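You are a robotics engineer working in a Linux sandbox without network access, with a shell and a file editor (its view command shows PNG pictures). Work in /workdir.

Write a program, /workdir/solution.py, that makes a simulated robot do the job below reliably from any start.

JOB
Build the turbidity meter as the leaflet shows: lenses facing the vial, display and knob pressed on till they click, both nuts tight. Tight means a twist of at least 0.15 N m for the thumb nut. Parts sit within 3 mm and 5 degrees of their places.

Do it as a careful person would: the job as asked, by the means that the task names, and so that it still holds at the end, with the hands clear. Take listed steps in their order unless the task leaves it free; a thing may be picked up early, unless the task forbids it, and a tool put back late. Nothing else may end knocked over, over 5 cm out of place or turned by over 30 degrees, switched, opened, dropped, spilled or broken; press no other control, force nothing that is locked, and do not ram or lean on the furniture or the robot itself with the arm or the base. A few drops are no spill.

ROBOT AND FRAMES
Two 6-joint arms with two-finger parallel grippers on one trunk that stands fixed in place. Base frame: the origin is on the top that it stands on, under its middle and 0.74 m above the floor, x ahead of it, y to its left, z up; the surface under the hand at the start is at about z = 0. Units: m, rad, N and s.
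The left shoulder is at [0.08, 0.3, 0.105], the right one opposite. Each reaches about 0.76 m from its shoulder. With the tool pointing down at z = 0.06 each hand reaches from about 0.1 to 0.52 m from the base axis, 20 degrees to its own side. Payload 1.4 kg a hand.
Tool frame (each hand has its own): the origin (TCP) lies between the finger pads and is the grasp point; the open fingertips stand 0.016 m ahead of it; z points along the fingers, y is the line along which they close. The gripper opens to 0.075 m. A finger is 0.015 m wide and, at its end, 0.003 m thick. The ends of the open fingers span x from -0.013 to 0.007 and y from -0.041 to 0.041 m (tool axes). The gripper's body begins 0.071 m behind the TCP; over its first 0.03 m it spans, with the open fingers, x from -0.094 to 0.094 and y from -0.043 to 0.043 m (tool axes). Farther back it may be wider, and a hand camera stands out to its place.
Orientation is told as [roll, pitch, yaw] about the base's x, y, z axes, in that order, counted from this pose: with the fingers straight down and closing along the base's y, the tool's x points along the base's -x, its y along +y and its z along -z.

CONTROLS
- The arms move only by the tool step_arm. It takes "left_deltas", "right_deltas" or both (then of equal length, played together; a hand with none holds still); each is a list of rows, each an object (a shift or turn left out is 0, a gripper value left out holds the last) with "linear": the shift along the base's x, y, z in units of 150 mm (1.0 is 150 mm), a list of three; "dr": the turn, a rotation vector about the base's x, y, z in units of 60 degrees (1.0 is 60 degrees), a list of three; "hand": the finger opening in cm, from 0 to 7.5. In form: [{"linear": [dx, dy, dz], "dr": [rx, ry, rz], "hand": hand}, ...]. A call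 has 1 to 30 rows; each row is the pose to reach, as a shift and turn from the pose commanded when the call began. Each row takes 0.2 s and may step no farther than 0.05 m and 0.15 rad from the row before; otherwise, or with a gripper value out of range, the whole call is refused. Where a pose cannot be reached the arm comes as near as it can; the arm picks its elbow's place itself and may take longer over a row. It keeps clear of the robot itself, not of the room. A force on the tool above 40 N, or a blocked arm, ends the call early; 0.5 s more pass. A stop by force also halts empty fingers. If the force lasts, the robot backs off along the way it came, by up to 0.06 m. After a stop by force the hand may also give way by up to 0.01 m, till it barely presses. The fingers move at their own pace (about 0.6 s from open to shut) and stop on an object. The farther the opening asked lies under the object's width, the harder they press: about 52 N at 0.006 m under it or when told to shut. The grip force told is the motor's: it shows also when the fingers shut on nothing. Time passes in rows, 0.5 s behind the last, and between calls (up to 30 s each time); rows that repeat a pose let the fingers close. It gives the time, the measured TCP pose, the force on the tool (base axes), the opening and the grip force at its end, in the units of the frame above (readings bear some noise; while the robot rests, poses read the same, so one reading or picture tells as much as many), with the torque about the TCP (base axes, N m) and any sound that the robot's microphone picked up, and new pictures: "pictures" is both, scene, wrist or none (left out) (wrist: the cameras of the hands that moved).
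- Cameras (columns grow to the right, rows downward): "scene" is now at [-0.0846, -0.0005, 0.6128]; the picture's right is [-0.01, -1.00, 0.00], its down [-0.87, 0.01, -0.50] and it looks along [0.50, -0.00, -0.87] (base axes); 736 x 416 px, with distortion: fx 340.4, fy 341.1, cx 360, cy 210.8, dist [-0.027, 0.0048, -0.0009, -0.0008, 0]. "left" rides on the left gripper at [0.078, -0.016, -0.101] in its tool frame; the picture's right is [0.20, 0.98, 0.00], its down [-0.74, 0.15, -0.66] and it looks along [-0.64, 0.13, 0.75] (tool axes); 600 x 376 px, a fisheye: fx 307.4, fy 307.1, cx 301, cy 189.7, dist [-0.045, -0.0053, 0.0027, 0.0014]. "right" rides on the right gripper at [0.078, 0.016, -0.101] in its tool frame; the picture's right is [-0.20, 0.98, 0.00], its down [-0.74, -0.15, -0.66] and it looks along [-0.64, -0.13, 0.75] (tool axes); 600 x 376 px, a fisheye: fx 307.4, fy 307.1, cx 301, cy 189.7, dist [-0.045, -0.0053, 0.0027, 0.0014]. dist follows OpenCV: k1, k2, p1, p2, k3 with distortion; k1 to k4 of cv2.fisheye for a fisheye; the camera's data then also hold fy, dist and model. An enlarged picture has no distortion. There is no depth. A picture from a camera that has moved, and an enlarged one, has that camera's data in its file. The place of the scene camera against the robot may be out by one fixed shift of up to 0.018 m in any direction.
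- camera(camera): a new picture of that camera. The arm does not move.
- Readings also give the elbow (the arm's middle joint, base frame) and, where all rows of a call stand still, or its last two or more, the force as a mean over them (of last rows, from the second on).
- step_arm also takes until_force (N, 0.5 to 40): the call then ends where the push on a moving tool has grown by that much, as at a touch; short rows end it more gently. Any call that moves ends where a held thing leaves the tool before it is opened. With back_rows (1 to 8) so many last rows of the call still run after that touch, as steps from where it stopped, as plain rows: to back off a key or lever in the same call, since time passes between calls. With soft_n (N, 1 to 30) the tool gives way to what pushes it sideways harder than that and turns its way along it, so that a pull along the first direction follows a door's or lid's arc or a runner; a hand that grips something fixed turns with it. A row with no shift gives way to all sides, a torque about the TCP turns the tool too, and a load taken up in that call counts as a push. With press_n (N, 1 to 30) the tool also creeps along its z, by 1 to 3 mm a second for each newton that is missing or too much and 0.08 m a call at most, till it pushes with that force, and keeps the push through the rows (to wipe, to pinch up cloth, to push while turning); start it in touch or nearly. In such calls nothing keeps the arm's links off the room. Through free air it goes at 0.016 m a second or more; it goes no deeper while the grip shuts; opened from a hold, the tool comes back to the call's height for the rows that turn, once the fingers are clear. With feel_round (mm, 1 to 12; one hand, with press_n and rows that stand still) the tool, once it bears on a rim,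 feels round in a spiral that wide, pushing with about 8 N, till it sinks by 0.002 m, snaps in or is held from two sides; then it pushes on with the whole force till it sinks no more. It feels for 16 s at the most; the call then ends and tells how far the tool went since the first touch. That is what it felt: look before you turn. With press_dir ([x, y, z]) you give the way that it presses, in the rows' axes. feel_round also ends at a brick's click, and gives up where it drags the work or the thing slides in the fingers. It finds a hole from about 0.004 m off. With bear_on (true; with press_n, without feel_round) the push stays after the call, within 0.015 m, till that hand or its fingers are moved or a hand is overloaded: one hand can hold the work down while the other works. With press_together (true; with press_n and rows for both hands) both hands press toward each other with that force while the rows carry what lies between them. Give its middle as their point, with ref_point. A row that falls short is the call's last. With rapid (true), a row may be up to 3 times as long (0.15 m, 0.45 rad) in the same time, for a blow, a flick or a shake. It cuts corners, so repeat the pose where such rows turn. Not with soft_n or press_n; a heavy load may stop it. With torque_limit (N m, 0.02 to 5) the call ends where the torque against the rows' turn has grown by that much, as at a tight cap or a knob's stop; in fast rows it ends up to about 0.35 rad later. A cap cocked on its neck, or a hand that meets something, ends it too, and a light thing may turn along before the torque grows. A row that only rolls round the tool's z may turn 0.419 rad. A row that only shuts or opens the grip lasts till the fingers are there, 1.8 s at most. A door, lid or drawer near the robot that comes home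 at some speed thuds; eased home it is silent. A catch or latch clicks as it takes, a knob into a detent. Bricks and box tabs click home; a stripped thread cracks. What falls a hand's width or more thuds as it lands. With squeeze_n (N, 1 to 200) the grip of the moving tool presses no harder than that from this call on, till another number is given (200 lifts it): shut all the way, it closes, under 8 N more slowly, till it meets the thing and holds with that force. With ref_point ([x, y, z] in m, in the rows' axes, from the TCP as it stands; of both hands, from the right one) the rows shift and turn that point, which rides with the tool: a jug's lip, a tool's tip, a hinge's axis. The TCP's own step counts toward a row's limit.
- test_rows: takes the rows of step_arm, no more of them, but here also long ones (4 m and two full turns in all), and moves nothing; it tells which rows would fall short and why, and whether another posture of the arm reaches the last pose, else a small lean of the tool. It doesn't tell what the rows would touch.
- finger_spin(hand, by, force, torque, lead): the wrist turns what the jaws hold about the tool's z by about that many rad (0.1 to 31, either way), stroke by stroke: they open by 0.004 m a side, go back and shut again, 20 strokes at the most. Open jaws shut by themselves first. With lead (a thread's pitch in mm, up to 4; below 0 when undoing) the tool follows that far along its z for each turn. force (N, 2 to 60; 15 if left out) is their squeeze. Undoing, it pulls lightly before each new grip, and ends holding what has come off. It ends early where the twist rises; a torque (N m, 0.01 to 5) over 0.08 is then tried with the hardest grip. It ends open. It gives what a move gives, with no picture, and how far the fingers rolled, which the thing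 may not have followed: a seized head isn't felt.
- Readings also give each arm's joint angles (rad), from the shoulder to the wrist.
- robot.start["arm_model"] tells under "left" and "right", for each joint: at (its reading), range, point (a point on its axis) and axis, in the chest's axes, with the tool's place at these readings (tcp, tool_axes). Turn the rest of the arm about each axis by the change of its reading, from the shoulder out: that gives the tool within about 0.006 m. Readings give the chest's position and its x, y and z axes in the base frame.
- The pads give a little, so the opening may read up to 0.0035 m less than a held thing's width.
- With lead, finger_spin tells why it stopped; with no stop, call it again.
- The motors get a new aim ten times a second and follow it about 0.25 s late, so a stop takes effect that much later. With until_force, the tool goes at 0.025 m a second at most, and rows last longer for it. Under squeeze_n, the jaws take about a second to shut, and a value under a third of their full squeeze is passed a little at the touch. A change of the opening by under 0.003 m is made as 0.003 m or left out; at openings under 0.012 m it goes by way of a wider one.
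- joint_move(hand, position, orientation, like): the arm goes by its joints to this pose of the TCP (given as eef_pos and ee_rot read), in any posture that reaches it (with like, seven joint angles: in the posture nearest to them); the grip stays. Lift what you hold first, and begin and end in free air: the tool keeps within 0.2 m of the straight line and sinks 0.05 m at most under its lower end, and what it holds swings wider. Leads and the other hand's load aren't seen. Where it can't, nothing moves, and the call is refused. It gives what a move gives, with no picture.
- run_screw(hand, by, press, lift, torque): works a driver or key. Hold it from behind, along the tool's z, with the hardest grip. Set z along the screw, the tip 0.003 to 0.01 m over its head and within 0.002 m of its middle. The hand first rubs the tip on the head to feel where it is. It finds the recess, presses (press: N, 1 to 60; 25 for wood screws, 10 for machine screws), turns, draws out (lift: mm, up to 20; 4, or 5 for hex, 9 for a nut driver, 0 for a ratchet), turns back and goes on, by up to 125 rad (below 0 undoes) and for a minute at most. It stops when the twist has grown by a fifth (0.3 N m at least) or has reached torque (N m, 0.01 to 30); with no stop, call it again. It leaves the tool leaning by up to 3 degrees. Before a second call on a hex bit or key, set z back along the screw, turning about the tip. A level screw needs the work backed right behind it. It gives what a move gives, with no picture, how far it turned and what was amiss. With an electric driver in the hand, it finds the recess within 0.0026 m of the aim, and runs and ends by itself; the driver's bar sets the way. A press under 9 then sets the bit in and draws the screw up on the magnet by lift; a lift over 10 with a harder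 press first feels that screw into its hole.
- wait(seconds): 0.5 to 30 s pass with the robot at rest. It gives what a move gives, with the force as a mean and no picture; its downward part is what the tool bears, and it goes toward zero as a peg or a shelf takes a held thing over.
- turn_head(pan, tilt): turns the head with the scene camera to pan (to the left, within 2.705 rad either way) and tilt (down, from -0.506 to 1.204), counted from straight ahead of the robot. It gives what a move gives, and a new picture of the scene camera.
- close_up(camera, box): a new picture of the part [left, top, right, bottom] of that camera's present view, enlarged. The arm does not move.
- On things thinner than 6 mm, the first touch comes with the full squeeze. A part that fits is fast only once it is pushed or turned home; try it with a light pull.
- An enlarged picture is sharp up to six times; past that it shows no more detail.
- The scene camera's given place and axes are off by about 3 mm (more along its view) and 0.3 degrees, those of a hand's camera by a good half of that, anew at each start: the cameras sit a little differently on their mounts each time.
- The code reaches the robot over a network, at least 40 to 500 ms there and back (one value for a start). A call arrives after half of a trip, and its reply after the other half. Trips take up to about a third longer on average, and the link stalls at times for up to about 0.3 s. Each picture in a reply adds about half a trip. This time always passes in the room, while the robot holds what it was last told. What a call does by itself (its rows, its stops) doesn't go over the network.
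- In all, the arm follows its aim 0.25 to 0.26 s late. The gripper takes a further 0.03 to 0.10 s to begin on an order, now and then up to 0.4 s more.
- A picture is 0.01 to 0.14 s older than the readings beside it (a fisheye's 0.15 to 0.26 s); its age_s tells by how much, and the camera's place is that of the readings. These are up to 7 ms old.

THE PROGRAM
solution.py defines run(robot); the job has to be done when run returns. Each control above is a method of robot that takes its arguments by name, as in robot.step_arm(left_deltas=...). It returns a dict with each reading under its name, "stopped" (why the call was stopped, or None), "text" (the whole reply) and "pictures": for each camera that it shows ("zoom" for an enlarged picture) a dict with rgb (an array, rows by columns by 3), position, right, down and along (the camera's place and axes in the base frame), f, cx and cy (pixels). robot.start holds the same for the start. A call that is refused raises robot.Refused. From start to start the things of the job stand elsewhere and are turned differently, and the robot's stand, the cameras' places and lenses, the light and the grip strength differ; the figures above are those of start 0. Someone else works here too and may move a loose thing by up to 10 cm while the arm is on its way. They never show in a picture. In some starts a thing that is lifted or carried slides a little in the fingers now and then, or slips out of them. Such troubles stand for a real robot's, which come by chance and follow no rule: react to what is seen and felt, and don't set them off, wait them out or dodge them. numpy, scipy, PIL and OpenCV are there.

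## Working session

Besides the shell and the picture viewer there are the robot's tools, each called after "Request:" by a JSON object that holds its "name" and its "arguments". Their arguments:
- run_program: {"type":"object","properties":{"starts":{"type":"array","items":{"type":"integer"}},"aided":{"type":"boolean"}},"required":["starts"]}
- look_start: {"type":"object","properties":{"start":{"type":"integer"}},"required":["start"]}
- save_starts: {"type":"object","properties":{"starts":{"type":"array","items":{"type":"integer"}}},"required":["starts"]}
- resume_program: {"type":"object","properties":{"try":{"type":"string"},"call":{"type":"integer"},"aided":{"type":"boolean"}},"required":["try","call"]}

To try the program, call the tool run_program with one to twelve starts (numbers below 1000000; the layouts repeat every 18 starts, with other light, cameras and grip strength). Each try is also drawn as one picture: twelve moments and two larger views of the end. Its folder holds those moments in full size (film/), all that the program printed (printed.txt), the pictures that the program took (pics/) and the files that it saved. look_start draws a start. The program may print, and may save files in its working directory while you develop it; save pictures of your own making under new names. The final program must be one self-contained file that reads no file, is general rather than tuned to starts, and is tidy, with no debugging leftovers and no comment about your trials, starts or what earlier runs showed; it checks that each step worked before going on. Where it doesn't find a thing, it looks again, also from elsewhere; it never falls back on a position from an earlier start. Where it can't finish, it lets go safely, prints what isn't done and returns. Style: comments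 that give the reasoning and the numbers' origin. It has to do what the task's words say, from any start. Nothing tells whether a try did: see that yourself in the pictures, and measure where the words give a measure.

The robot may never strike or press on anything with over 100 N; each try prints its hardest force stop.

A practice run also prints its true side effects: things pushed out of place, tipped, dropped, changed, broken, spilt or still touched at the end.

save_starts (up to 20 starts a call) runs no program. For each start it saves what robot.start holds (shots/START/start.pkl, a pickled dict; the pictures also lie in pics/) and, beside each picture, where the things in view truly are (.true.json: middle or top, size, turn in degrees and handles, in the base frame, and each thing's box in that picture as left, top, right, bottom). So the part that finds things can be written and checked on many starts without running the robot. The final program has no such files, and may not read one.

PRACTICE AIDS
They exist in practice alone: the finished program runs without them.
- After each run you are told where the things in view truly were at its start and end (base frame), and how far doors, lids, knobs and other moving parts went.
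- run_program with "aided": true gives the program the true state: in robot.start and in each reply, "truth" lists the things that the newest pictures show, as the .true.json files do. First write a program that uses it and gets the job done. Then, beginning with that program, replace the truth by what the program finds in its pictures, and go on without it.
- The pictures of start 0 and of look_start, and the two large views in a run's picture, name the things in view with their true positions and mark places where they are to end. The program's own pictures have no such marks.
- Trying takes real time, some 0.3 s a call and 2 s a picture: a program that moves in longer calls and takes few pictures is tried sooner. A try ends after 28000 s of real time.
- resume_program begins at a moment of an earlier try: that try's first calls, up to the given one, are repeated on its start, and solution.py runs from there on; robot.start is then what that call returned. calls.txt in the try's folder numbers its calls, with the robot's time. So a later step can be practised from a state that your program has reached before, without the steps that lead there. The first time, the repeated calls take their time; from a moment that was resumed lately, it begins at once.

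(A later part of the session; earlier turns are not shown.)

```bash
cd /workdir; cat src/d_fitting.py src/e_arms.py
```

```text
# ----------------------------------------------------------------------------
# Fitting a model's edges to pictures.
# ----------------------------------------------------------------------------

class Edges:
    """The edge points of a shape that one picture should show, and the colour step at each."""

    def __init__(self, picture, shape, T, others, grain, most=260):
        self.picture, self.middle = picture, shape.middle
        sharp, shown, along, facing, vague, pale = shape.edges_from(apply(inverse(T), picture.eye))
        keep = np.flatnonzero(facing & picture.shows(picture.project(apply(T, shown))))
        keep = keep[thinned(len(keep), 2 * most)]
        sight = apply(T, sharp[keep]) - picture.eye
        across = unit(np.cross(sight, along[keep] @ T[:3, :3].T))
        aside = max(0.3, 0.6 * grain) * across
        rays = unit(np.vstack([sight, sight + aside, sight - aside]))
        depth, colour = cast([(shape, T), *others], picture.eye, rays)
        depth, colour = depth.reshape(3, -1), colour.reshape(3, -1, 3)
        step = colour[1] - colour[2]
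        # Seen: nothing stands before it, on at least one side. Steps under 15 % are no use.
        clear = depth > norm(sight) - 0.7
        seen = np.flatnonzero((clear[0] | (clear[1] & clear[2])) & ((norm(step) > 0.25) | pale[keep]))
        seen = seen[thinned(len(seen), most)]
        self.index = keep[seen]
        self.points, self.vague, self.pale, step = shown[self.index], vague[self.index], pale[self.index], step[seen]
        # Shade and shine change brightness more than hue, so brightness counts half.
        self.way = unit(step - 0.5 * step.mean(1, keepdims=True))
        self.size = np.where(self.pale, 0.35, np.minimum(dot(step, self.way), 1.5))
        placed, along = apply(T, self.points), along[self.index] @ T[:3, :3].T
        self.pixels = picture.project(placed)
        self.along = unit(picture.project(placed + 0.1 * along) - self.pixels)
        self.normal = self.along[:, ::-1] * [1, -1]
        side = dot(picture.project(placed + 0.1 * across[seen]) - self.pixels, self.normal)
        self.normal *= np.sign(side)[:, None]

    def along_way(self, steps):
        """How much of these (points, places, 3) colour steps is of the expected sort."""
        return np.where(self.pale[:, None], norm(steps), dot(steps, self.way[:, None]))

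    def trace(self, level, reach):
        """Find the peaks of the expected colour step within `reach` pixels across each edge."""
        self.scale = 2 ** level
        across = np.arange(-reach - 2, reach + 3) * self.scale
        line = self.pixels[:, None] + across[:, None] * self.normal[:, None]
        profile = sum(self.picture.colours(line + k * self.scale * self.along[:, None], level)
                      for k in (-1.5, 0, 1.5)) / 3
        slope = self.along_way((profile[:, 2:] - profile[:, :-2]) / (profile.mean(1, keepdims=True) + DARK))
        left, mid, right = slope[:, :-2], slope[:, 1:-1], slope[:, 2:]
        peak = (mid >= left) & (mid > right) & (mid > FAINTEST) & self.picture.shows(line[:, 2:-2], 0)
        shift = 0.5 * (right - left) / np.maximum(2 * mid - left - right, 1e-6)
        self.peaks = across[2:-2] + np.clip(shift, -0.5, 0.5) * self.scale
        # A step counts fully from about a third of the expected size on.
        self.strength = peak * np.tanh(mid / (0.2 * self.size)[:, None])

    def match(self, T, width, swell=0.0):
        """Per point: the way to the likeliest peak, its weight, and the effect on it of the pose
        and of the share by which the shape swells."""
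        outward = (self.points - self.middle) @ T[:3, :3].T
        placed = apply(T, self.points) + swell * outward
        pixels = self.picture.project(placed)
        gap = self.peaks - dot(pixels - self.pixels, self.normal)[:, None]
        weight = self.strength * np.exp(-0.5 * (gap / width[:, None]) ** 2)
        best = (np.arange(len(gap)), weight.argmax(1))
        slope = np.stack([dot(self.picture.project(placed + 0.1 * axis) - pixels, self.normal) / 0.1
                          for axis in np.eye(3)], 1)
        return gap[best], weight[best], np.c_[slope, np.cross(placed - T[:3, 3], slope), dot(slope, outward)]


FAINTEST = 0.035  # a step of the logarithm over two pixels that stands clear of the grain


def thinned(count, most):
    return np.linspace(0, count - 1, min(count, most)).round().astype(int)


def level_for(picture, point, grain):
    """How often to halve a picture so that a pixel at that point covers about `grain` mm."""
    return int(np.clip(np.round(np.log2(grain / picture.pixel_size(point))), 0, 4))


class Fit:
    """A fitted pose, its covariance, and the share of edges found."""

    def __init__(self, T, covariance, quality, count):
        self.T, self.covariance = T, covariance
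        self.quality, self.count = quality, count


def refine(pictures, shape, start, prior, covariance, others=(), grains=(1.0, 0.4, 0.15)):
    """Draw a shape's edges onto the pictures' edges, from coarse to fine."""
    # Blur and glare make a thing look a tenth of a millimetre larger or smaller. So its size is
    # an unknown, too; else a small part would seem to tell its distance too well.
    T, swell, belief = start, 0.0, np.pad(np.linalg.inv(covariance), (0, 1))
    belief[6, 6] = (0.001 + 0.1 / shape.reach) ** -2
    for grain in grains:
        middle, sets = apply(T, shape.middle), []
        for picture in pictures:
            level = level_for(picture, middle, grain)
            size = picture.pixel_size(middle)
            edges = Edges(picture, shape, T, others, size * 2 ** level)
            if len(edges.points):
                edges.trace(level, 5)
                # Flutes and roundings leave edges 0.12 mm off the model, however sharp the picture.
                edges.noise = np.maximum(0.5 * edges.scale, np.hypot(0.12, edges.vague) / size)
                sets.append(edges)
        count = sum(len(edges.points) for edges in sets)
        if count < 12:
            return Fit(start, covariance, 0.0, count)
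        for width in (5.0, 3.5, 2.5, 2.0):
            information, pull, found = np.zeros((7, 7)), np.zeros(7), 0.0
            for edges in sets:
                gap, weight, J = edges.match(T, width * edges.noise, swell)
                found += weight.sum()
                # Neighbours err alike: a picture counts as 25 independent points at most.
                weight = weight * min(1.0, 25 / len(gap)) / edges.noise ** 2
                information += J.T @ (J * weight[:, None])
                pull += J.T @ (weight * gap)
            step = np.linalg.solve(information + belief, pull + belief @ np.r_[difference(prior, T), -swell])
            T, swell = changed(T, step[:6]), swell + step[6]
    return Fit(T, np.linalg.inv(information + belief)[:6, :6], found / count, count)


def sweep(picture, shape, T, others, grain, reach, axes):
    """Score all shifts of up to `reach` mm along two axes; returns the best few (score, pose)."""
    middle = apply(T, shape.middle)
    level = level_for(picture, middle, grain)
    grain = picture.pixel_size(middle) * 2 ** level
    edges = Edges(picture, shape, T, others, grain, most=120)
    if len(edges.points) < 12:
        return []
    ticks = np.arange(-int(reach / grain / 1.4), int(reach / grain / 1.4) + 1) * grain * 1.4
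    shifts = (ticks[:, None, None] * axes[0] + ticks[:, None] * axes[1]).reshape(-1, 3)
    placed = apply(T, edges.points)
    moves = np.stack([(picture.project(placed + 5 * axis) - picture.project(placed - 5 * axis)) / 10
                      for axis in np.eye(3)], 1)
    pixels = edges.pixels[:, None] + shifts @ moves
    across = 1.2 * 2 ** level * edges.normal[:, None]
    ratio = (picture.colours(pixels + across, level) + DARK) / (
        picture.colours(pixels - across, level) + DARK)
    step = edges.along_way(np.log(ratio))
    score = np.tanh(np.maximum(step, 0) / (0.3 * edges.size)[:, None]).mean(0)
    grid = score.reshape(len(ticks), -1).astype(np.float32)
    tops = np.flatnonzero(grid >= cv2.dilate(grid, np.ones((3, 3))))
    return [(score[i], changed(T, np.r_[shifts[i], 0, 0, 0]))
            for i in tops[np.argsort(-score[tops])[:3]]]


def locate(pictures, shape, prior, covariance, others=(), reach=0.0, yaws=(0.0,), up=UP):
    """Search `reach` mm round the prior, across `up`, at these turns; then refine the best."""
    grain = float(np.clip(shape.reach / 30, 0.5, 1.3))
    first = unit(np.cross(up, np.eye(3)[np.argmin(np.abs(up))]))
    starts = [found for yaw in yaws if reach for found in sweep(
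        pictures[0], shape, changed(prior, np.r_[0, 0, 0, yaw * up]), others, grain, reach,
        (first, np.cross(up, first)))]
    starts.sort(key=lambda found: -found[0])
    starts = [T for score, T in starts[:3] if score > 0.8 * starts[0][0]] or [prior]
    fits = [refine(pictures, shape, T, prior, covariance, others, (grain, grain / 2)) for T in starts]
    best = max(fits, key=lambda fit: fit.quality)
    return refine(pictures, shape, best.T, prior, covariance, others, (0.25, 0.12))


# ----------------------------------------------------------------------------
# The arms. Joints: swing, shoulder, elbow, wrist pitch, wrist lean, roll. The
# lengths and ranges are those of robot.start["arm_model"].
# ----------------------------------------------------------------------------

SIDES = {'left': 1, 'right': -1}
DOWN = pose(turn=(0, np.pi, 0))  # the tool's axes with the fingers straight down
UPPER_ARM, FOREARM, CRANK, WRIST = 264.0, np.hypot(245, 60), np.arctan2(60, 245), 74.0
WRIST_IN_TOOL = np.array([-44.0, 0.0, -166.3])
RANGE = np.array([[-2.57, -1.52, 0.05, -1.525, -1.52, -2.05], [2.57, 2.05, 3.04, 1.525, 1.52, 2.05]])
# What the readings keep to: the command lies up to 0.03 rad from them, and the elbow stays bent.
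LOWEST = np.array([-2.5, -0.75, 0.45, -1.45, -1.45, -2.0])
HIGHEST = np.array([2.5, 1.9, 2.7, 1.49, 1.45, 2.0])


def shoulder(side):
    return np.array([60.0, 300.0 * SIDES[side], 105.0])


def forward(side, q):
    swing, lift, elbow, pitch, lean, roll = q
    slope = lift + elbow - np.pi / 2
    tip = slope + pitch - np.pi / 2
    r = 20 + UPPER_ARM * np.sin(lift) + FOREARM * np.cos(slope - CRANK) - WRIST * np.sin(tip)
    z = UPPER_ARM * np.cos(lift) - FOREARM * np.sin(slope - CRANK) - WRIST * np.cos(tip)
    return (upright(*shoulder(side), swing) @ pose((r, 0, z), (0, tip, 0)) @ pose(turn=(lean, 0, 0))
            @ upright(yaw=roll) @ DOWN @ pose(-WRIST_IN_TOOL))


def joints_for(side, T):
    """Out of reach, the arm comes out stretched, which no range allows."""
    x, y, z = apply(T, WRIST_IN_TOOL) - shoulder(side)
    swing = np.arctan2(y, x)
    M = upright(yaw=-swing) @ T @ DOWN
    tip = np.arctan2(M[0, 2], M[2, 2])
    r, z = np.hypot(x, y) - 20 + WRIST * np.sin(tip), z + WRIST * np.cos(tip)
    d = np.hypot(r, z)
    lift = np.arctan2(r, z) - np.arccos(np.clip(
        (UPPER_ARM ** 2 + d * d - FOREARM ** 2) / (2 * UPPER_ARM * d), -1, 1))
    slope = np.arctan2(UPPER_ARM * np.cos(lift) - z, r - UPPER_ARM * np.sin(lift)) + CRANK
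    return np.array([swing, lift, slope + np.pi / 2 - lift, tip - slope + np.pi / 2,
                     -np.arcsin(np.clip(M[1, 2], -1, 1)), np.arctan2(M[1, 0], M[1, 1])])


class Belief:
    """One Kalman filter over both arms' errors and the places of the things on the table."""

    def __init__(self):
        self.x, self.P = np.zeros(0), np.zeros((0, 0))

    def add(self, mean, deviation):
        """New unknowns; returns where they stand in the state."""
        count = len(self.x)
        self.x = np.r_[self.x, mean]
        self.P = np.pad(self.P, (0, len(mean)))
        index = np.arange(count, len(self.x))
        self.reset(index, mean, deviation)
        return index

    def reset(self, index, mean, deviation):
        self.x[index] = mean
        self.P[index] = self.P[:, index] = 0
        self.P[index, index] = np.square(deviation)

    def loosen(self, index, covariance):
        self.P[np.ix_(index, index)] += covariance

    def update(self, H, S, change, covariance):
        """H x, believed with covariance S, turns out changed by so much, with this covariance."""
        gain = self.P @ H.T @ np.linalg.inv(S)
        self.x += gain @ change
        self.P -= gain @ (S - covariance) @ gain.T
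        self.P = (self.P + self.P.T) / 2


# An arm's errors, as (mean, deviation): six joint offsets (the wrist's make up the "2 to 6
# degrees"), sag of shoulder and elbow per 300 mm of lever, lean of the base, a fixed shift,
# and last what none of these explains at the present pose: play in the gears, mostly.
ERRORS = np.array([(0, 0.5), (0, 0.6), (0, 0.6), (0, 4), (0, 2.5), (0, 2.5), (-0.25, 0.3), (-0.7, 0.5),
                   (0, 0.3), (-0.55, 0.5), *[(0, 25)] * 3, *[(0, 0.9)] * 3, *[(0, 0.25)] * 3])
ERRORS[[*range(10), 16, 17, 18]] *= DEG


class Eye:
    """A camera that rides on a frame, its `tool`, whose true pose the filter holds."""

    held = None

    def photo(self, points=None):
        """A picture placed in the tool's frame: the whole view, or a close-up round these points."""
        if points is None:
            data = self.link.call('camera', camera=self.side)['pictures'][self.side]
        else:
            box = self.lens.box_round(points)
            data = self.link.call('close_up', camera=self.side, box=box)['pictures']['zoom']
        return Picture(data, self.lens.T)


class Head(Eye):
    """The scene camera, which stays turned to the table. It may be out by 18 mm and 0.3 degrees."""

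    side, fingers = 'scene', Group([])

    def __init__(self, link, belief):
        self.link, self.belief = link, belief
        data = link.call('turn_head', pan=0, tilt=1.05)['pictures']['scene']
        self.mount = pose(camera_pose(data)[:3, 3])
        self.lens = Picture(data, inverse(self.mount) @ camera_pose(data))
        self.index = belief.add(np.zeros(6), np.repeat([9, 0.35 * DEG], 3))

    @property
    def tool(self):
        return changed(self.mount, self.belief.x[self.index])

    def sensitivity(self):
        return np.eye(len(self.belief.x))[self.index]


class Arm(Eye):
    """One arm with its hand camera. Poses are true ones unless they are called read."""

    def __init__(self, link, belief, side):
        self.link, self.belief, self.side = link, belief, side
        self.index = belief.add(*ERRORS.T)
        self.held = self.grasp = self.grip = None
        # Rows count from the pose last `sent`; friction leaves the joints behind it by `lag`.
        self.sent, self.lag, self.bearing = self.read, np.zeros(6), False
        # The errors' shifts cancel at the pose that the arm starts in, to a few millimetres.
        H = self.sensitivity()[:3]
        S = H @ belief.P @ H.T + 16 * np.eye(3)
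        belief.update(H, S, (self.read - self.tool)[:3, 3], 0 * S)
        # The camera's place on its mount is found from the fingers that it sees.
        data = link.robot.start['pictures'][side]
        self.lens = Picture(data, inverse(self.read) @ camera_pose(data))
        fit = refine([self.lens], self.fingers, EYE, EYE, spread(3, 0.1), grains=(1.6, 1.6, 0.8, 0.4, 0.4))
        self.lens.T = inverse(fit.T) @ self.lens.T

    def reading(self, name):
        return self.link.last[f'{self.side}_{name}']

    @property
    def read(self):
        turn = Rotation.from_euler('xyz', self.reading('ee_rot')).as_rotvec()
        return pose(1000 * np.array(self.reading('eef_pos')), turn) @ DOWN

    @property
    def joints(self):
        return joints_for(self.side, self.read)

    @property
    def tool(self):
        return self.true_pose(self.joints, self.belief.x[self.index])

    @property
    def opening(self):
        return 1000 * self.reading('gripper_width')

    @property
    def fingers(self):
        return fingers_at(self.opening)

    def bends(self, q, errors):
        """How far the true joints lie from these readings."""
        lever = np.cos(q[0]), np.sin(q[0]), 0
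        reach = (forward(self.side, q)[:3, 3] - shoulder(self.side)) @ lever - 20
        bend = errors[:6].copy()
        bend[1:3] -= errors[6:8] * [reach, reach - UPPER_ARM * np.sin(q[1])] / 300
        return bend

    def footing(self, errors):
        base = shoulder(self.side)
        return pose(base + errors[10:13], (*errors[8:10], 0)) @ pose(-base)

    def true_pose(self, q, errors):
        T = self.footing(errors) @ forward(self.side, q + self.bends(q, errors))
        return changed(T, errors[13:])

    def joints_at(self, T):
        """The joint readings at which the tool truly has this pose."""
        errors = self.belief.x[self.index]
        q = joints_for(self.side, inverse(self.footing(errors)) @ changed(T, -errors[13:]))
        return q - self.bends(q - errors[:6], errors)

    def slack(self, T):
        """How far each joint stays from its lower and its upper end. The robot holds the readings
        to the ranges, but the true joints meet their stops, too, 0.04 rad beyond them."""
        read, true = self.joints_at(T), joints_for(self.side, T)
        return np.minimum([read - LOWEST, HIGHEST - read], np.array([true - LOWEST, HIGHEST - true]) + 0.04)

    def within_reach(self, T):
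        """The joints for this pose, with the tool leaned outward as far as elbow and wrist need it."""
        outward = unit((T[:3, 3] - shoulder(self.side)) * [1, 1, 0])
        for lean in np.arange(0, 50) * DEG:
            leaned = changed(T, np.r_[0, 0, 0, lean * np.cross(outward, UP)])
            if self.slack(leaned)[[0, 1], [2, 3]].min() > -0.01:
                break
        return self.joints_at(leaned)

    def sensitivity(self):
        """How the tool's true pose depends on the filter's state."""
        H, q, errors = np.zeros((6, len(self.belief.x))), self.joints, self.belief.x[self.index]
        T = self.true_pose(q, errors)
        for column, step in zip(self.index, 1e-5 * np.eye(len(errors))):
            H[:, column] = difference(self.true_pose(q, errors + step), T) / 1e-5
        return H

    def command(self, name, **arguments):
        """Any control that moves this arm. What play there was is forgotten with the way gone."""
        before = self.read
        reply = self.link.call(name, **arguments)
        way = difference(self.read, before)
        kept = np.exp(-(norm(way[:3]) + 150 * norm(way[3:]) + 6) / 120)
        local, belief = self.index[13:], self.belief
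        belief.x[local] *= kept
        belief.P[local] *= kept
        belief.P[:, local] *= kept
        belief.loosen(local, np.diag(ERRORS[13:, 1] ** 2 * (1 - kept ** 2)))
        return reply

    def commands(self, path, lag=0):
        """The poses to command for the readings to follow this path of joint angles."""
        return [forward(self.side, np.clip(q + lag, *RANGE)) for q in path]

    def rows(self, commands, opening=None):
        steps = [difference(T, self.sent) for T in commands]
        for before, step in zip(steps, steps[1:]):
            # Past half a turn, the shortest rotation vector jumps to the other way round.
            if norm(step[3:] - before[3:]) > np.pi:
                step[3:] -= 2 * np.pi * unit(step[3:])
        hand = {} if opening is None else {'hand': float(opening) / 10}
        return [{'linear': (step[:3] / 150).tolist(), 'dr': (step[3:] / (60 * DEG)).tolist(), **hand}
                for step in steps]

    def play(self, path, opening=None, bearing=False, lag=None, **options):
        """Run through these joint readings; returns why the arm stopped short, or None.

        The command leads by the lag last seen in free air. `bearing` tells that the hand may end up
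        pushing on something: it then stays behind for another reason, which is not made up for.
        """
        poses = self.commands(path, self.lag if lag is None else lag)
        poses = [T for A, B in zip([self.sent] + poses, poses) for T in straight(A, B, 45)]
        for first in range(0, len(poses), 30):
            batch = poses[first:first + 30]
            reply = self.command('step_arm', **{f'{self.side}_deltas': self.rows(batch, opening)}, **options)
            self.sent = batch[-1]
            stopped = reply['stopped'] or ('out of reach' if 'out of reach' in reply['text'] else None)
            if stopped:
                self.sent = self.read
                break
        self.bearing = bearing and not stopped
        if not self.bearing:
            # More than 0.06 rad is no friction: the robot is holding the arm back from its body.
            self.lag = np.clip(joints_for(self.side, self.sent) - self.joints, -0.06, 0.06)
        return stopped

    @property
    def aim(self):
        """The joint readings that the present command is meant to bring about."""
        return joints_for(self.side, self.sent) - self.lag

    @property
    def aimed(self):
        return self.true_pose(self.aim, self.belief.x[self.index])

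    def go(self, *poses, stride=12, **options):
        """Short straight moves through these poses, with a pause at each."""
        path = [forward(self.side, self.aim)]
        for T in poses:
            path += straight(path[-1], forward(self.side, self.within_reach(T)), stride)
            path += path[-1:]
        return self.play([joints_for(self.side, T) for T in path[1:]], **options)

    def set_fingers(self, opening, **options):
        return self.play([self.aim], opening, self.bearing, **options)


def straight(A, B, stride):
    """Poses from A (left out) to B, at most `stride` mm and 0.14 rad apart."""
    way = difference(B, A)
    count = int(max(norm(way[:3]) / stride, norm(way[3:]) / 0.14)) + 1
    return [changed(A, way * (i + 1) / count) for i in range(count)]


class Link:
    """The robot, its newest readings, and whether a catch has been heard."""

    def __init__(self, robot):
        self.robot, self.last, self.clicked = robot, robot.start, False

    def call(self, name, **arguments):
        reply = getattr(self.robot, name)(**arguments)
        if 'left_eef_pos' in reply:
            self.last = reply
            self.clicked |= bool(re.search('heard:.*(snap|click)', reply['text']))
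        return reply
```

```bash
cd /workdir; cat src/fa_bench.py src/fb_colours.py
```

```text
# ----------------------------------------------------------------------------
# The things on the table, and measuring them with a hand camera.
# ----------------------------------------------------------------------------

HIDDEN = ('block', 'lamp', 'beam', 'scatter', 'battery')  # under the cover


class Thing:
    """A part. The filter holds its x, y and yaw; `rest` is how its `shape` stands there."""

    def __init__(self, belief, kind, chassis):
        self.belief, self.kind, self.shape, self.chassis = belief, kind, SHAPES[kind], chassis
        self.index = belief.add(np.zeros(3), np.ones(3))
        self.rest, self.lost = EYE, True
        self.misses = []  # the places where a hand has sought it in vain
        self.upset = False  # if it may have toppled
        self.doubtful = False  # if it has yet to be seen from close by which way up it is
        self.seat = None  # once it is built in: its pose in the chassis
        self.turns = 0  # how far a nut has been screwed on

    def put(self, T, shift=1.5, turn=3.0, shape=None):
        yaw, self.seat, self.lost = yaw_of(T), None, False
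        if shape in POSTURES[self.kind]:
            self.shape = shape
        self.belief.reset(self.index, (*T[:2, 3], yaw), (shift, shift, turn * DEG))
        self.rest = inverse(upright(*T[:2, 3], 0, yaw)) @ T

    def lose(self, fell=False):
        """A part missed once has just been moved; after a fall or a second miss it may lie any way."""
        if not fell:
            self.misses.append(self.T[:3, 3])
        self.upset, self.lost, self.seat = self.upset or fell or len(self.misses) > 1, True, None

    def loosen(self, shift, turn):
        self.belief.loosen(self.index, np.diag([shift, shift, turn * DEG]) ** 2)

    @property
    def T(self):
        if self.seat is not None:
            return self.chassis.T @ self.seat
        x, y, yaw = self.belief.x[self.index]
        return upright(x, y, 0, yaw) @ self.rest


class Bench:
    """All that is known of the table."""

    def __init__(self, robot):
        self.link, self.belief = Link(robot), Belief()
        self.arms = [Arm(self.link, self.belief, side) for side in SIDES]
        self.head = Head(self.link, self.belief)
        self.chassis = Thing(self.belief, 'chassis', None)
        self.things = [self.chassis] + [Thing(self.belief, kind, self.chassis) for kind in STEPS]
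        self.clutter = []

    def first(self, kind):
        return next(thing for thing in self.things if thing.kind == kind)

    @property
    def loose(self):
        held = [arm.held for arm in self.arms]
        return [thing for thing in self.things if thing.seat is None and not thing.lost and thing not in held]

    @property
    def built(self):
        return [thing for thing in self.things if thing.seat is not None]

    def members(self, thing):
        """The chassis comes with all that is built into it."""
        return [thing] + (self.built if thing is self.chassis else [])

    def model(self, thing):
        if thing is not self.chassis:
            return thing.shape
        covered = self.first('cover').seat is not None
        return Group([(thing.shape, EYE)] + [(part.shape, part.seat) for part in self.built
                                             if not (covered and part.kind in HIDDEN)])

    def standing(self, without=()):
        return [(thing.shape, thing.T) for thing in self.loose + self.built if thing not in without]

    def scene(self, eye, without=()):
        """What this camera may see, in its tool's frame."""
        back = inverse(eye.tool)
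        things = [(shape, back @ T) for shape, T in self.standing(without)] + [(eye.fingers, EYE)]
        if eye.held not in (None, *without):
            things.append((eye.held.shape, eye.grip))
        return things

    def expect(self, eye, thing):
        """A thing's pose in the tool's frame, how that depends on the state, and its covariance."""
        tool, T = eye.tool, thing.T
        H = -eye.sensitivity()
        H[:3] -= skew(T[:3, 3] - tool[:3, 3]) @ H[3:]
        H[[0, 1, 5], thing.index] = 1
        H = np.kron(np.eye(2), tool[:3, :3].T) @ H
        # The models themselves are good to a tenth of a millimetre.
        return inverse(tool) @ T, H, H @ self.belief.P @ H.T + spread(0.12, 0.12)

    def fit(self, eye, pictures, thing, reach=45):
        """Fit a thing's edges, searching as far round its believed pose as that is in doubt."""
        prior, _, S = self.expect(eye, thing)
        doubt, turn = np.sqrt(np.diag(S)[:3].max()), np.sqrt(S[5, 5])
        shape = self.model(thing)
        step = 3 / shape.reach
        count = 0 if shape.turned else min(6, int(2.5 * turn / step + 0.5))
        return locate(pictures, shape, prior, S, self.scene(eye, self.members(thing)),
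                      min(reach, 3 * doubt + 2), step * np.arange(-count, count + 1), up=eye.tool[2, :3])

    def learn(self, eye, thing, fit, least=None):
        """Take a fit into the filter if it can be believed. Returns if it was."""
        prior, H, S = self.expect(eye, thing)
        least = least or thing.shape.sure
        change = difference(fit.T, prior)
        # 30 is far out in the tail of the chi-square with six degrees of freedom.
        if fit.quality < least or fit.count < 30 or change @ np.linalg.solve(S + spread(1, 0.7), change) > 30:
            return False
        # The filter is linear, so a large change is trusted to some percent only.
        rough = np.linalg.inv(fit.covariance + spread(0.03 * norm(change[:3]), 0.03 * norm(change[3:]) / DEG))
        self.belief.update(H, S, change, np.linalg.inv(rough + 1e-3 * np.linalg.inv(S)))
        return True

    def observe(self, eye, pictures, thing, least=None):
        return self.learn(eye, thing, self.fit(eye, pictures, thing), least)

    def fit_either_way(self, eye, picture, thing, reach=45):
        """Most parts look much the same after half a turn, so both ways are tried. The thing is left
        turned the better way; returns that fit."""
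        fit, rest = self.fit(eye, [picture], thing, reach), thing.rest
        if thing.shape.turned or thing.kind == 'battery':
            return fit
        thing.rest = rest @ upright(yaw=np.pi)
        other = self.fit(eye, [picture], thing, reach)
        say('   WAYS', thing.kind, round(fit.quality, 2), round(other.quality, 2))
        if other.quality > fit.quality + 0.02:
            return other
        thing.rest = rest
        return fit

    def in_view(self, arm, thing):
        """The size in pixels of what the camera shows of a thing, or 0."""
        corners = apply(inverse(arm.tool) @ thing.T, thing.shape.corners)
        shown = arm.lens.shows(arm.lens.project(corners), 10).mean()
        distance = norm(corners.mean(0) - arm.lens.eye)
        size = thing.shape.reach * arm.lens.f[0] / distance
        return size * shown if shown > 0.6 and distance < 420 else 0

    def look_round(self, arm, without=None):
        """Learn the arm's errors from the largest things in its whole view."""
        picture = arm.photo()
        things = [thing for thing in self.loose
                  if thing is not without and thing.kind != 'vial' and self.in_view(arm, thing) > 12]
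        things.sort(key=lambda thing: -self.in_view(arm, thing))
        for thing in things[:6]:
            self.observe(arm, [picture], thing, 0.6)

    def measure_grip(self, arm, pictures, least=0.5, margin=0.05):
        """Measure how the held part sits in the fingers. Returns if it was found there.

        Between flat pads it can only slide along them and pitch about the line that joins them.
        That is believed if it explains more of the edges, by the margin.
        """
        shape, scene = arm.held.shape, self.scene(arm, [arm.held])
        kept = locate(pictures, shape, arm.grip, spread([0.6, 0.4, 0.5], [0.5, 0.8, 0.7]), scene)
        slid = locate(pictures, shape, arm.grip, spread([8, 0.4, 8], [0.7, 12, 1]), scene, 14,
                      np.arange(-20, 21, 5) * DEG, np.array([0.0, 1.0, 0.0]))
        fit = slid if slid.quality > kept.quality + margin else kept
        if fit.quality > least:
            arm.grip = fit.T
        return fit.quality > least


# ----------------------------------------------------------------------------
# Searching the table by colour. This gives the rough places from which edges
# are fitted.
# ----------------------------------------------------------------------------

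# Brightness and two hues, from logarithms of red, green and blue. Shade changes brightness, so
# that counts half.
TONES = np.array([unit(np.ones(3)) / 2, unit(np.array([1.0, 0, -1])), unit(np.array([-1.0, 2, -1]))])


def lattice(centre, half, step):
    """A square of points on a level plane."""
    ticks = np.arange(-int(half / step), int(half / step) + 1) * step
    return centre + np.stack(np.broadcast_arrays(ticks[:, None], ticks, 0.0), -1)


class Chart:
    """A camera's whole view, and the colour that the bare table has at each place in it."""

    def __init__(self, eye, centre):
        self.eye, self.picture = eye, eye.photo()
        pixels = self.pixels(self.picture, lattice(centre, 200, 10))
        table = np.median(np.log(self.picture.colours(pixels)[self.picture.shows(pixels)] + DARK), 0)
        logs = np.log(self.picture.rgb[::4, ::4].astype(np.float32) + DARK)
        # The light varies over the table; a blur over the pixels that look like wood follows it.
        for width in (0.15, 0.1, 0.07):
            weight = np.exp(-0.5 * (norm((logs - table) @ TONES.T)[..., None] / width) ** 2)
            total, share = (cv2.GaussianBlur(image, (0, 0), 7) for image in (weight * logs, weight))
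            table = (total + 1e-3 * table) / (share[..., None] + 1e-3)
        self.table = table.astype(np.float32)

    def pixels(self, picture, points):
        return picture.project(apply(inverse(self.eye.tool), points))

    def tones(self, picture, points, step):
        """How the picture differs from bare table at a lattice of points; zero outside it."""
        pixels = self.pixels(picture, points)
        level = level_for(picture, apply(inverse(self.eye.tool), points.mean((0, 1))), 0.7 * step)
        table = cv2.remap(self.table, (self.pixels(self.picture, points) / 4).astype(np.float32), None,
                          cv2.INTER_LINEAR, borderMode=cv2.BORDER_REPLICATE)
        tones = (np.log(picture.colours(pixels, level) + DARK) - table) @ TONES.T
        return (tones * picture.shows(pixels, 0)[..., None]).astype(np.float32)

    def matches(self, picture, shape, poses, reach, step):
        """Slide a shape up to `reach` mm from these poses, which share their place, and compare
        its looks with the picture. Returns (likeness, pose) at each peak; 1 is a perfect match."""
        middle, origin = poses[0][:3, 3] + shape.middle * UP, apply(self.eye.tool, picture.eye)
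        slant = norm((middle - origin)[:2]) / abs((middle - origin)[2])
        half = (int((shape.reach + min(slant, 2) * middle[2] * 0.6) / step) + 3) * step
        points = lattice(middle, half + step / 2, step)
        rays = unit(points.reshape(-1, 3) - origin)
        seen = self.tones(picture, lattice(middle, half + reach + step / 2, step), step)
        scores = []
        for T in poses:
            depth, colour = cast([(shape, T)], origin, rays)
            looks = cv2.GaussianBlur(((colour - TABLE) @ TONES.T).reshape(points.shape).astype(np.float32),
                                     (0, 0), 0.6)
            # A rim of table counts in, so that a patch of a larger thing matches badly.
            window = cv2.dilate((depth < np.inf).reshape(points.shape[:2]).astype(np.float32), np.ones((5, 5)))
            scores.append(2 * cv2.matchTemplate(seen, looks, cv2.TM_CCORR) / (
                cv2.matchTemplate(dot(seen, seen), window, cv2.TM_CCORR) + (looks ** 2).sum() + 1e-6))
        best, which = np.max(scores, 0), np.argmax(scores, 0)
        shifts = lattice(0, len(best) / 2 * step, step)
        peaks = np.argwhere(best >= cv2.dilate(best, np.ones((5, 5))))
        return [(best[i, j], pose(shifts[i, j]) @ poses[which[i, j]]) for i, j in peaks]

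    def guesses(self, shapes):
        """Where on the table the whole view might show one of these shapes, the likeliest first."""
        origin, reach = apply(self.eye.tool, self.picture.eye), shapes[0].reach
        step = float(np.clip(reach / 9, 2, 6))
        # Within cells of this size the line of sight turns by 9 degrees at most.
        size, found = 0.3 * origin[2], []
        for x, y in itertools.product(*(np.arange(low + size / 2, 600, size) for low in (-100, -600))):
            centre = np.array([x, y, 0])
            if norm(centre - origin) < 1.8 * origin[2] and self.picture.shows(self.pixels(self.picture, centre), -40):
                found += [(*match, shape) for shape in shapes for match in self.matches(
                    self.picture, shape, turns_of(shape, centre, step), size / 2 + step, step)]
        found.sort(key=lambda match: -match[0])
        for i, (likeness, T, shape) in enumerate(found[:300]):
            if all(norm(T[:2, 3] - other[:2, 3]) > 12 + reach / 2 for _, other, _ in found[:i]):
                yield likeness, T, shape


def turns_of(shape, place, step):
    """Poses of a shape at one place, so many that its ends move by two steps from one to the next."""
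    count = 1 if shape.turned else int(np.pi * shape.reach / step) + 1
    return [upright(*place[:2], 0, yaw) for yaw in np.arange(count) * 2 * np.pi / count]
```

```bash
cd /workdir; cat src/g_planning.py
```

```text
# ----------------------------------------------------------------------------
# Choosing grasps and ways.
# ----------------------------------------------------------------------------

# Per part, the best first: the yaw of the tool, the width between the pads, and where the
# fingertips go: x, and height over the foot. They stay 2.5 mm or more over the table and over the
# rim of the part's seat. The board has only 2.5 mm of edge over its rim, so its header is best.
CARD_PINCHES = [(90, 20, 0, 19), (0, 8.1, 0, 19)]
PINCHES = {
    'block': [(0, 46, 0, 7.5), (90, 58, 0, 7.5)],
    'lamp': CARD_PINCHES, 'beam': CARD_PINCHES, 'scatter': CARD_PINCHES,
    'battery': [(0, 42, 0, 10), (90, 24, 0, 10)],
    'board': [(0, 14, -7, 12), (90, 60, 0, 2.5)],
    'display': [(0, 30, 0, 3), (90, 34, 0, 3)],
    'cover': [(0, 60, x, 14) for x in (-3, -35, 35)],
    'nut': [(0, 24, 0, 6)], 'vial': [(0, 24.8, 0, 47)], 'knob': [(0, 19, 0, 4)], 'hood': [(0, 40, 0, 12)],
}
TIP = pose((0, 0, 16))  # the fingertips in the tool's frame


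class Grasp:
    """T is the tool's pose in the part's frame. One that rights a toppled part has a `turn`: the
    pose of the righted shape in the toppled one. The cost grows whenever the grasp has failed."""

    def __init__(self, T, width, pitch, cost, turn=None):
        self.T, self.width, self.pitch, self.cost, self.turn = T, width, abs(pitch), cost, turn
        self.opening = min(75.0, width + 12)


def pinch(x, z, yaw, pitch):
    """Pitching the tool about the line between its pads lets it reach farther out or nearer in."""
    return upright(x, 0, z, yaw * DEG) @ pose(turn=(0, pitch * DEG, 0)) @ DOWN @ inverse(TIP)


def plain_grasps(shape, pinches):
    turns = range(0, 360, 20) if shape.turned else (0, 180)
    return [Grasp(pinch(x, z + 4 * abs(np.sin(pitch * DEG)), yaw + turn, pitch), width, pitch,
                  min(rank, 1) + abs(pitch) / 12)
            for rank, (yaw, width, x, z) in enumerate(pinches) for turn in turns
            for pitch in (0, -10, 10, -20, 20, -28, 28, -36, 36)]


def toppled_grasps(shape):
    """A part is stood up by a turn about the line between the pads. Low over the table the tool can
    pitch by some 52 degrees toward its camera and by 38 the other way, just a quarter turn."""
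    length, width, height = shape.high - shape.low
    # The fingertips go 11 mm in from two faces, or just past the axis of a round part, but they
    # stay high enough over the table, before and after.
    x, _, z = apply(shape.turn, max(shape.righted.high[2] - 11, 10) * UP)
    x = -1 if shape.turned else x
    z = z - 1 if shape.righted.turned else max(height - 11, 6.5)
    pinches = [(0, width, 0, max(3, z - 2)), (90, length, 0, max(3, z - 2))]
    grasps = plain_grasps(shape, pinches[:1] if shape.righted.turned else pinches)
    for yaw in range(0, 360, 20) if shape.turned else (0,):
        spin = upright(yaw=yaw * DEG)
        for pitch in (37, 38, 39, 42, 45):
            for T in (pinch(x, z, 0, pitch), pinch(x, z, 180, pitch - tilt_of(shape.turn) / DEG)):
                if min(room(T, width, []), room(inverse(shape.turn) @ T, width, [])) > 1:
                    grasps.append(Grasp(spin @ T, width, pitch, 0, spin @ shape.turn))
    return grasps


def block_points(x, y, z, step):
    """Points on the faces of a box with these (low, high) ranges."""
    ticks = [np.linspace(low, high, int((high - low) / step) + 2) for low, high in (x, y, z)]
    grid = np.stack(np.meshgrid(*ticks), -1).reshape(-1, 3)
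    return grid[np.any((grid == grid.min(0)) | (grid == grid.max(0)), 1)]


def outline_of(shape, margin=0, step=6):
    """Points on a box round a shape."""
    return block_points(*zip(shape.corners.min(0) - margin, shape.corners.max(0) + margin), step)


def finger_points():
    """Points on a finger's pad and back, closer together than a stud is thick."""
    points = []
    for z in np.arange(16, -57, -4.0):
        front, back, thick = min(6.9, 20.1 - z), -4 - 0.92 * (16 - z), np.interp(-z, (-16, 16, 56), (2.5, 8, 25))
        for x in np.linspace(front, back, int((front - back) / 5) + 2):
            points += [(x, 0, z), (x, np.interp(x, (back, front), (min(thick, 5), thick)), z)]
    return np.array(points)


FINGER_POINTS = finger_points()
BODY_POINTS = np.vstack([block_points((-100, 22), (-62, 62), (-100, -57), 14),  # the fingers' slides
                         apply(pose((78, 0, -101), (0, -41 * DEG, 0)),  # either hand's camera
                               block_points((-12, 12), (-30, 30), (-12, 12), 14)),
                         block_points((6, 70), (-16, 16), (-125, -100), 20),  # its stalk
                         block_points((-94, 6), (-45, 45), (-250, -100), 30)])  # the wrist


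def hand_points(opening):
    return np.vstack([(FINGER_POINTS + [0, opening / 2, 0]) * [1, side, 1] for side in (1, -1)])


# The head's mast and the arms' feet with their plates, as a hand camera shows them.
FIXTURES = [(Shape([disc(0, 0, 110, 0, 55, BLACK), disc(0, 0, 84, 0, 105, BLACK), disc(-10, 0, 60, 0, 600, BLACK),
                    *(disc(60, y, 84, 0, 150, BLACK) for y in (-300, 300))], 50), EYE)]
PLATES = [(Shape([box(60, y, 76, 204, 0, 2, BLACK) for y in (-300, 300)], 50), EYE)]


def body_gap(T):
    return clearance(apply(T, BODY_POINTS), FIXTURES, 50)


def near_body(T):
    """If the hand is within 50 mm of the robot's body, or so far askew that it may meet its arm."""
    return body_gap(T) < 50 or tilt_of(T @ DOWN) > 35 * DEG


def away(T, distance):
    """This pose, shifted straight away from the mast or from an arm's foot, whichever is nearer."""
    ways = (T[:3, 3] - [np.zeros(3), shoulder('left'), shoulder('right')]) * [1, 1, 0]
    return pose(distance * unit(ways[norm(ways).argmin()])) @ T


def room(T, opening, things):
    """The clearance of a hand at this pose; among the parts, its body counts 8 mm larger."""
    tips, body = apply(T, hand_points(opening)), apply(T, BODY_POINTS)
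    return min(clearance(tips, things, 8), tips[:, 2].min() + 2, clearance(body, things, 16) - 8,
               body[:, 2].min() - 3)


GRASPS = {shape: toppled_grasps(shape) if shape.righted else plain_grasps(shape, PINCHES[kind])
          for kind in PINCHES for shape in POSTURES[kind]}


def lift_for(thing, T, tool):
    """How far over this pose of the tool the open fingers clear a part that stands at T."""
    corners = thing.shape.corners
    top = apply(T, corners[corners[:, 2] < {'cover': 40, 'board': 27}.get(thing.kind, 99)])[:, 2].max()
    return top + 5 - apply(tool, hand_points(0))[:, 2].min()


def strain(arm, T, lift):
    """A cost that grows as joints near their ends at this tool pose or over it; inf beyond them."""
    slack = min(arm.slack(raised(T, height)).min() for height in (0, lift))
    return 10 * max(0, 0.15 - slack) if slack > 0 else np.inf


def crowding(T, opening, things):
    gap = room(T, opening, things)
    return 0.6 * max(0, 5 - gap) if gap > 1 else np.inf


class Move:
    """One arm takes a part by one grasp and brings it to `seat` in the chassis, or else to `spot`
    on the table; `turn` is that of a grasp that rights it on the way."""

    def __init__(self, cost, arm, thing, grasp, seat=None, spot=None, turn=None):
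        self.cost, self.arm, self.thing, self.grasp = cost, arm, thing, grasp
        self.seat, self.spot, self.turn = seat, spot, turn
        self.stiffness = STIFFNESS  # the arm's at the seat, as last felt


DETOUR = 4.0  # what setting a part down and taking it again costs, against a cramped or tilted grasp


class Planner(Bench):
    def obstacles(self, without=None):
        return self.standing(self.members(without) if without else ()) + self.clutter + FIXTURES

    def short_rows(self, arm, path):
        """At which of these joint readings the robot would hold the arm back. It keeps a margin of
        its own round its body, so near that it is asked."""
        if not any(near_body(forward(arm.side, q)) for q in path):
            return []
        asked = thinned(len(path), 30)
        rows = arm.rows(arm.commands([path[i] for i in asked]))
        text = self.link.call('test_rows', **{f'{arm.side}_deltas': rows})['text']
        say('   TEST', arm.side, len(rows), text[:200]) if 'short' in text else None
        short = re.search(r'fall short: row ([\d, ]+)', text)
        return [asked[int(row) - 1] for row in re.findall(r'\d+', short.group(1))] if short else []

    def way_to(self, arm, goal, opening, floor):
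        """A route that the robot accepts, if need be with a bend away from its body."""
        for bend in (0, 40, 80):
            path = route(arm, goal, self.obstacles(), opening, floor + 1.5 * bend, bend)
            if not self.short_rows(arm, path):
                break
        return path

    def park(self, arm, swing=1.8):
        """Swing an arm out to its side, out of the other's way and of the head camera's view."""
        q = np.array([swing * SIDES[arm.side], 0.3, 1.1, 1.3, 0, 0])
        if np.abs(arm.joints - q).max() > 0.2:
            goal = arm.true_pose(q, self.belief.x[arm.index])
            follow(arm, self.way_to(arm, goal, arm.opening, 120))

    def give_way(self, arm):
        for other in self.arms:
            if other is not arm:
                self.park(other)

    def allowed(self, arm, T):
        """If the robot lets the hand take this pose."""
        if not near_body(T):
            return True
        self.give_way(arm)
        path = route(arm, T, [], 0, T[2, 3] + 30, 60)
        return len(path) - 1 not in self.short_rows(arm, path)

    def seats_for(self, kind):
        """The free places for this kind of part, in the chassis' frame."""
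        carrier, places = SEATS[kind].carrier, SEATS[kind].places
        base = EYE if carrier == 'chassis' else self.first(carrier).seat
        taken = [thing.seat[:3, 3] for thing in self.things if thing.kind == kind and thing.seat is not None]
        return [base @ T for T in places if all(norm((base @ T)[:3, 3] - at) > 10 for at in taken)]

    def ways_for(self, thing):
        return {(arm, grasp): grasp.cost for arm in self.arms for grasp in GRASPS[thing.shape]}

    def takes(self, thing, T, ways):
        """Moves for those of the ways {(arm, grasp): cost} that serve for a part at T, cheapest first."""
        things = self.obstacles(thing) + [(self.model(thing), T)]
        moves = []
        for (arm, grasp), cost in ways.items():
            cost += strain(arm, T @ grasp.T, lift_for(thing, T, T @ grasp.T))
            if cost < np.inf:
                cost += crowding(T @ grasp.T, grasp.opening, things)
            if cost < np.inf:
                moves.append(Move(cost, arm, thing, grasp))
        moves.sort(key=lambda move: move.cost)
        return (move for move in moves if self.allowed(move.arm, T @ move.grasp.T))

    def seating(self, arm, thing, grasp):
        """The best move into a seat with this grasp, or None. A round part goes in at any yaw."""
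        if grasp.pitch > 20:
            return None
        things, moves = self.obstacles(thing), []
        turns = np.arange(0, 360, 20) * DEG if thing.kind in ROUND else [0]
        for seat in (place @ upright(yaw=turn) for place in self.seats_for(thing.kind) for turn in turns):
            T = self.chassis.T @ seat @ grasp.T
            cost = strain(arm, T, SEATS[thing.kind].free + 6) + 0.2 * abs(arm.joints_at(T)[5])
            if cost < np.inf:
                cost += 2 * grasp.cost + crowding(T, grasp.width + 6, things)
            if cost < np.inf:
                moves.append(Move(cost, arm, thing, grasp, seat=seat))
        moves.sort(key=lambda move: move.cost)
        return next((move for move in moves if self.allowed(arm, self.chassis.T @ move.seat @ grasp.T)), None)

    def spots(self, thing):
        """Free places on the table to stand a part on, the nearest to the chassis first."""
        things = self.obstacles(thing) + PLATES
        points = outline_of(thing.shape, step=12)
        places = [upright(x, y, 0, yaw * DEG) for x in range(140, 400, 30) for y in range(-270, 271, 30)
                  for yaw in range(0, 360, 30)]
        places.sort(key=lambda T: norm(T[:2, 3] - (self.chassis.T[:2, 3] + thing.T[:2, 3] + [440, 0]) / 4))
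        return (T for T in places if clearance(apply(T, points), things, 25) > 20)

    def spot_for(self, arm, thing, hold, opening):
        """A free place that this hand can stand a part on, with the tool at `hold` in its frame."""
        things = self.obstacles(thing)
        for spot in self.spots(thing):
            T = raised(spot, 3) @ hold
            if strain(arm, T, 20) < 0.5 and room(T, opening, things) > 2 and self.allowed(arm, T):
                return spot
        return None

    def ending(self, arm, thing, grasp):
        """The move with this grasp that seats a part or, if it has toppled, rights it; or None."""
        if not thing.shape.righted:
            return self.seating(arm, thing, grasp)
        if grasp.turn is None:
            return None
        spot = self.spot_for(arm, thing, inverse(grasp.turn) @ grasp.T, grasp.opening)
        return None if spot is None else Move(0, arm, thing, grasp, spot=spot, turn=grasp.turn)

    def plan(self, thing):
        """The next move toward the part's seat: straight on, or by way of the table to grip anew."""
        ways = self.ways_for(thing)
        best, starts = Move(np.inf, None, thing, None), {}
        for pick in self.takes(thing, thing.T, ways):
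            if pick.cost >= best.cost:
                break
            if pick.cost < min(starts.values(), default=np.inf) + 2:
                starts[pick.arm, pick.grasp] = pick.cost
            end = self.ending(pick.arm, thing, pick.grasp)
            if end and pick.cost + end.cost < best.cost:
                best = end
                best.cost += pick.cost
        if starts and best.cost > DETOUR + min(starts.values()):
            ends = {(arm, grasp): end.cost for arm, grasp in ways for end in [self.ending(arm, thing, grasp)] if end}
            ends = {way: cost for way, cost in ends.items() if cost < min(ends.values()) + 1.5}
            floor = DETOUR + min(starts.values()) + min(ends.values(), default=np.inf)
            for count, spot in enumerate(self.spots(thing)):
                # Each further place that is tried lowers the demands.
                if best.cost <= floor + 0.5 + count / 100:
                    break
                first = next(self.takes(thing, spot, starts), None)
                second = first and next(self.takes(thing, spot, ends), None)
                if second and DETOUR + first.cost + second.cost < best.cost:
                    best = Move(DETOUR + first.cost + second.cost, first.arm, thing, first.grasp, spot=spot)
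        return best if best.arm else self.make_room(thing)

    def make_room(self, thing):
        """A move that takes a close neighbour of this part out of the way, or None."""
        points = apply(thing.T, outline_of(thing.shape))
        for other in self.loose:
            if other not in (thing, self.chassis) and clearance(points, [(other.shape, other.T)]) < 19:
                for move in itertools.islice(self.takes(other, other.T, self.ways_for(other)), 4):
                    move.spot = self.spot_for(move.arm, other, move.grasp.T, move.grasp.opening)
                    move.cost += 5 * DETOUR
                    if move.spot is not None:
                        return move
        return None


def route(arm, goal, things, opening, floor, bend=0):
    """Joint readings that take the hand up, across and down to the goal, as low as is clear. Near
    the robot's body, the hand first gets `bend` mm away from it, where it has room to turn."""
    start, errors = arm.tool, arm.belief.x[arm.index]
    points = np.vstack([hand_points(opening), BODY_POINTS])
    if arm.held:
        points = np.vstack([points, apply(arm.grip, outline_of(arm.held.shape))])
    corners = [arm.joints, *(arm.within_reach(away(T, bend)) for T in (start, goal)
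                             if bend and body_gap(T) < 50), arm.within_reach(goal)]
    across = [start]
    for first, last in zip(corners, corners[1:]):
        count = int(max(np.abs(last - first) / [0.07, 0.07, 0.1, 0.1, 0.1, 0.11])) + 1
        across += [arm.true_pose(q, errors) for q in np.linspace(first, last, count + 1)[1:]]
    least = max(start[2, 3], goal[2, 3], floor)
    for height in np.arange(least, max(least + 1, 220), 12):
        high = [raised(T, height - T[2, 3]) for T in across]
        hands = (apply(arm.true_pose(arm.within_reach(T), errors), points) for T in high[1:-1])
        if all(hand[:, 2].min() > 5 and clearance(hand, things, 10) > 8 for hand in hands):
            break
    path = straight(start, high[0], 25) + high[1:] + straight(high[-1], goal, 25)
    return [arm.within_reach(T) for T in path]


class Trouble(Exception):
    """A step did not work."""


class Impasse(Trouble):
    """All ways have been tried; only a change on the table can help."""


def follow(arm, path, opening=None):
    """Travel along these joint readings. From a stop, the one sure way out is the way it came."""
    start = arm.joints
    stopped = arm.play(path, opening, lag=0)
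    if stopped and 'left the tool' not in stopped:
        reached = np.abs(path - arm.joints).max(1).argmin()
        arm.play(path[:reached][::-1] + [start], lag=0)
    if stopped:
        raise Trouble(f'the {arm.side} arm was stopped on its way: {stopped}')
```

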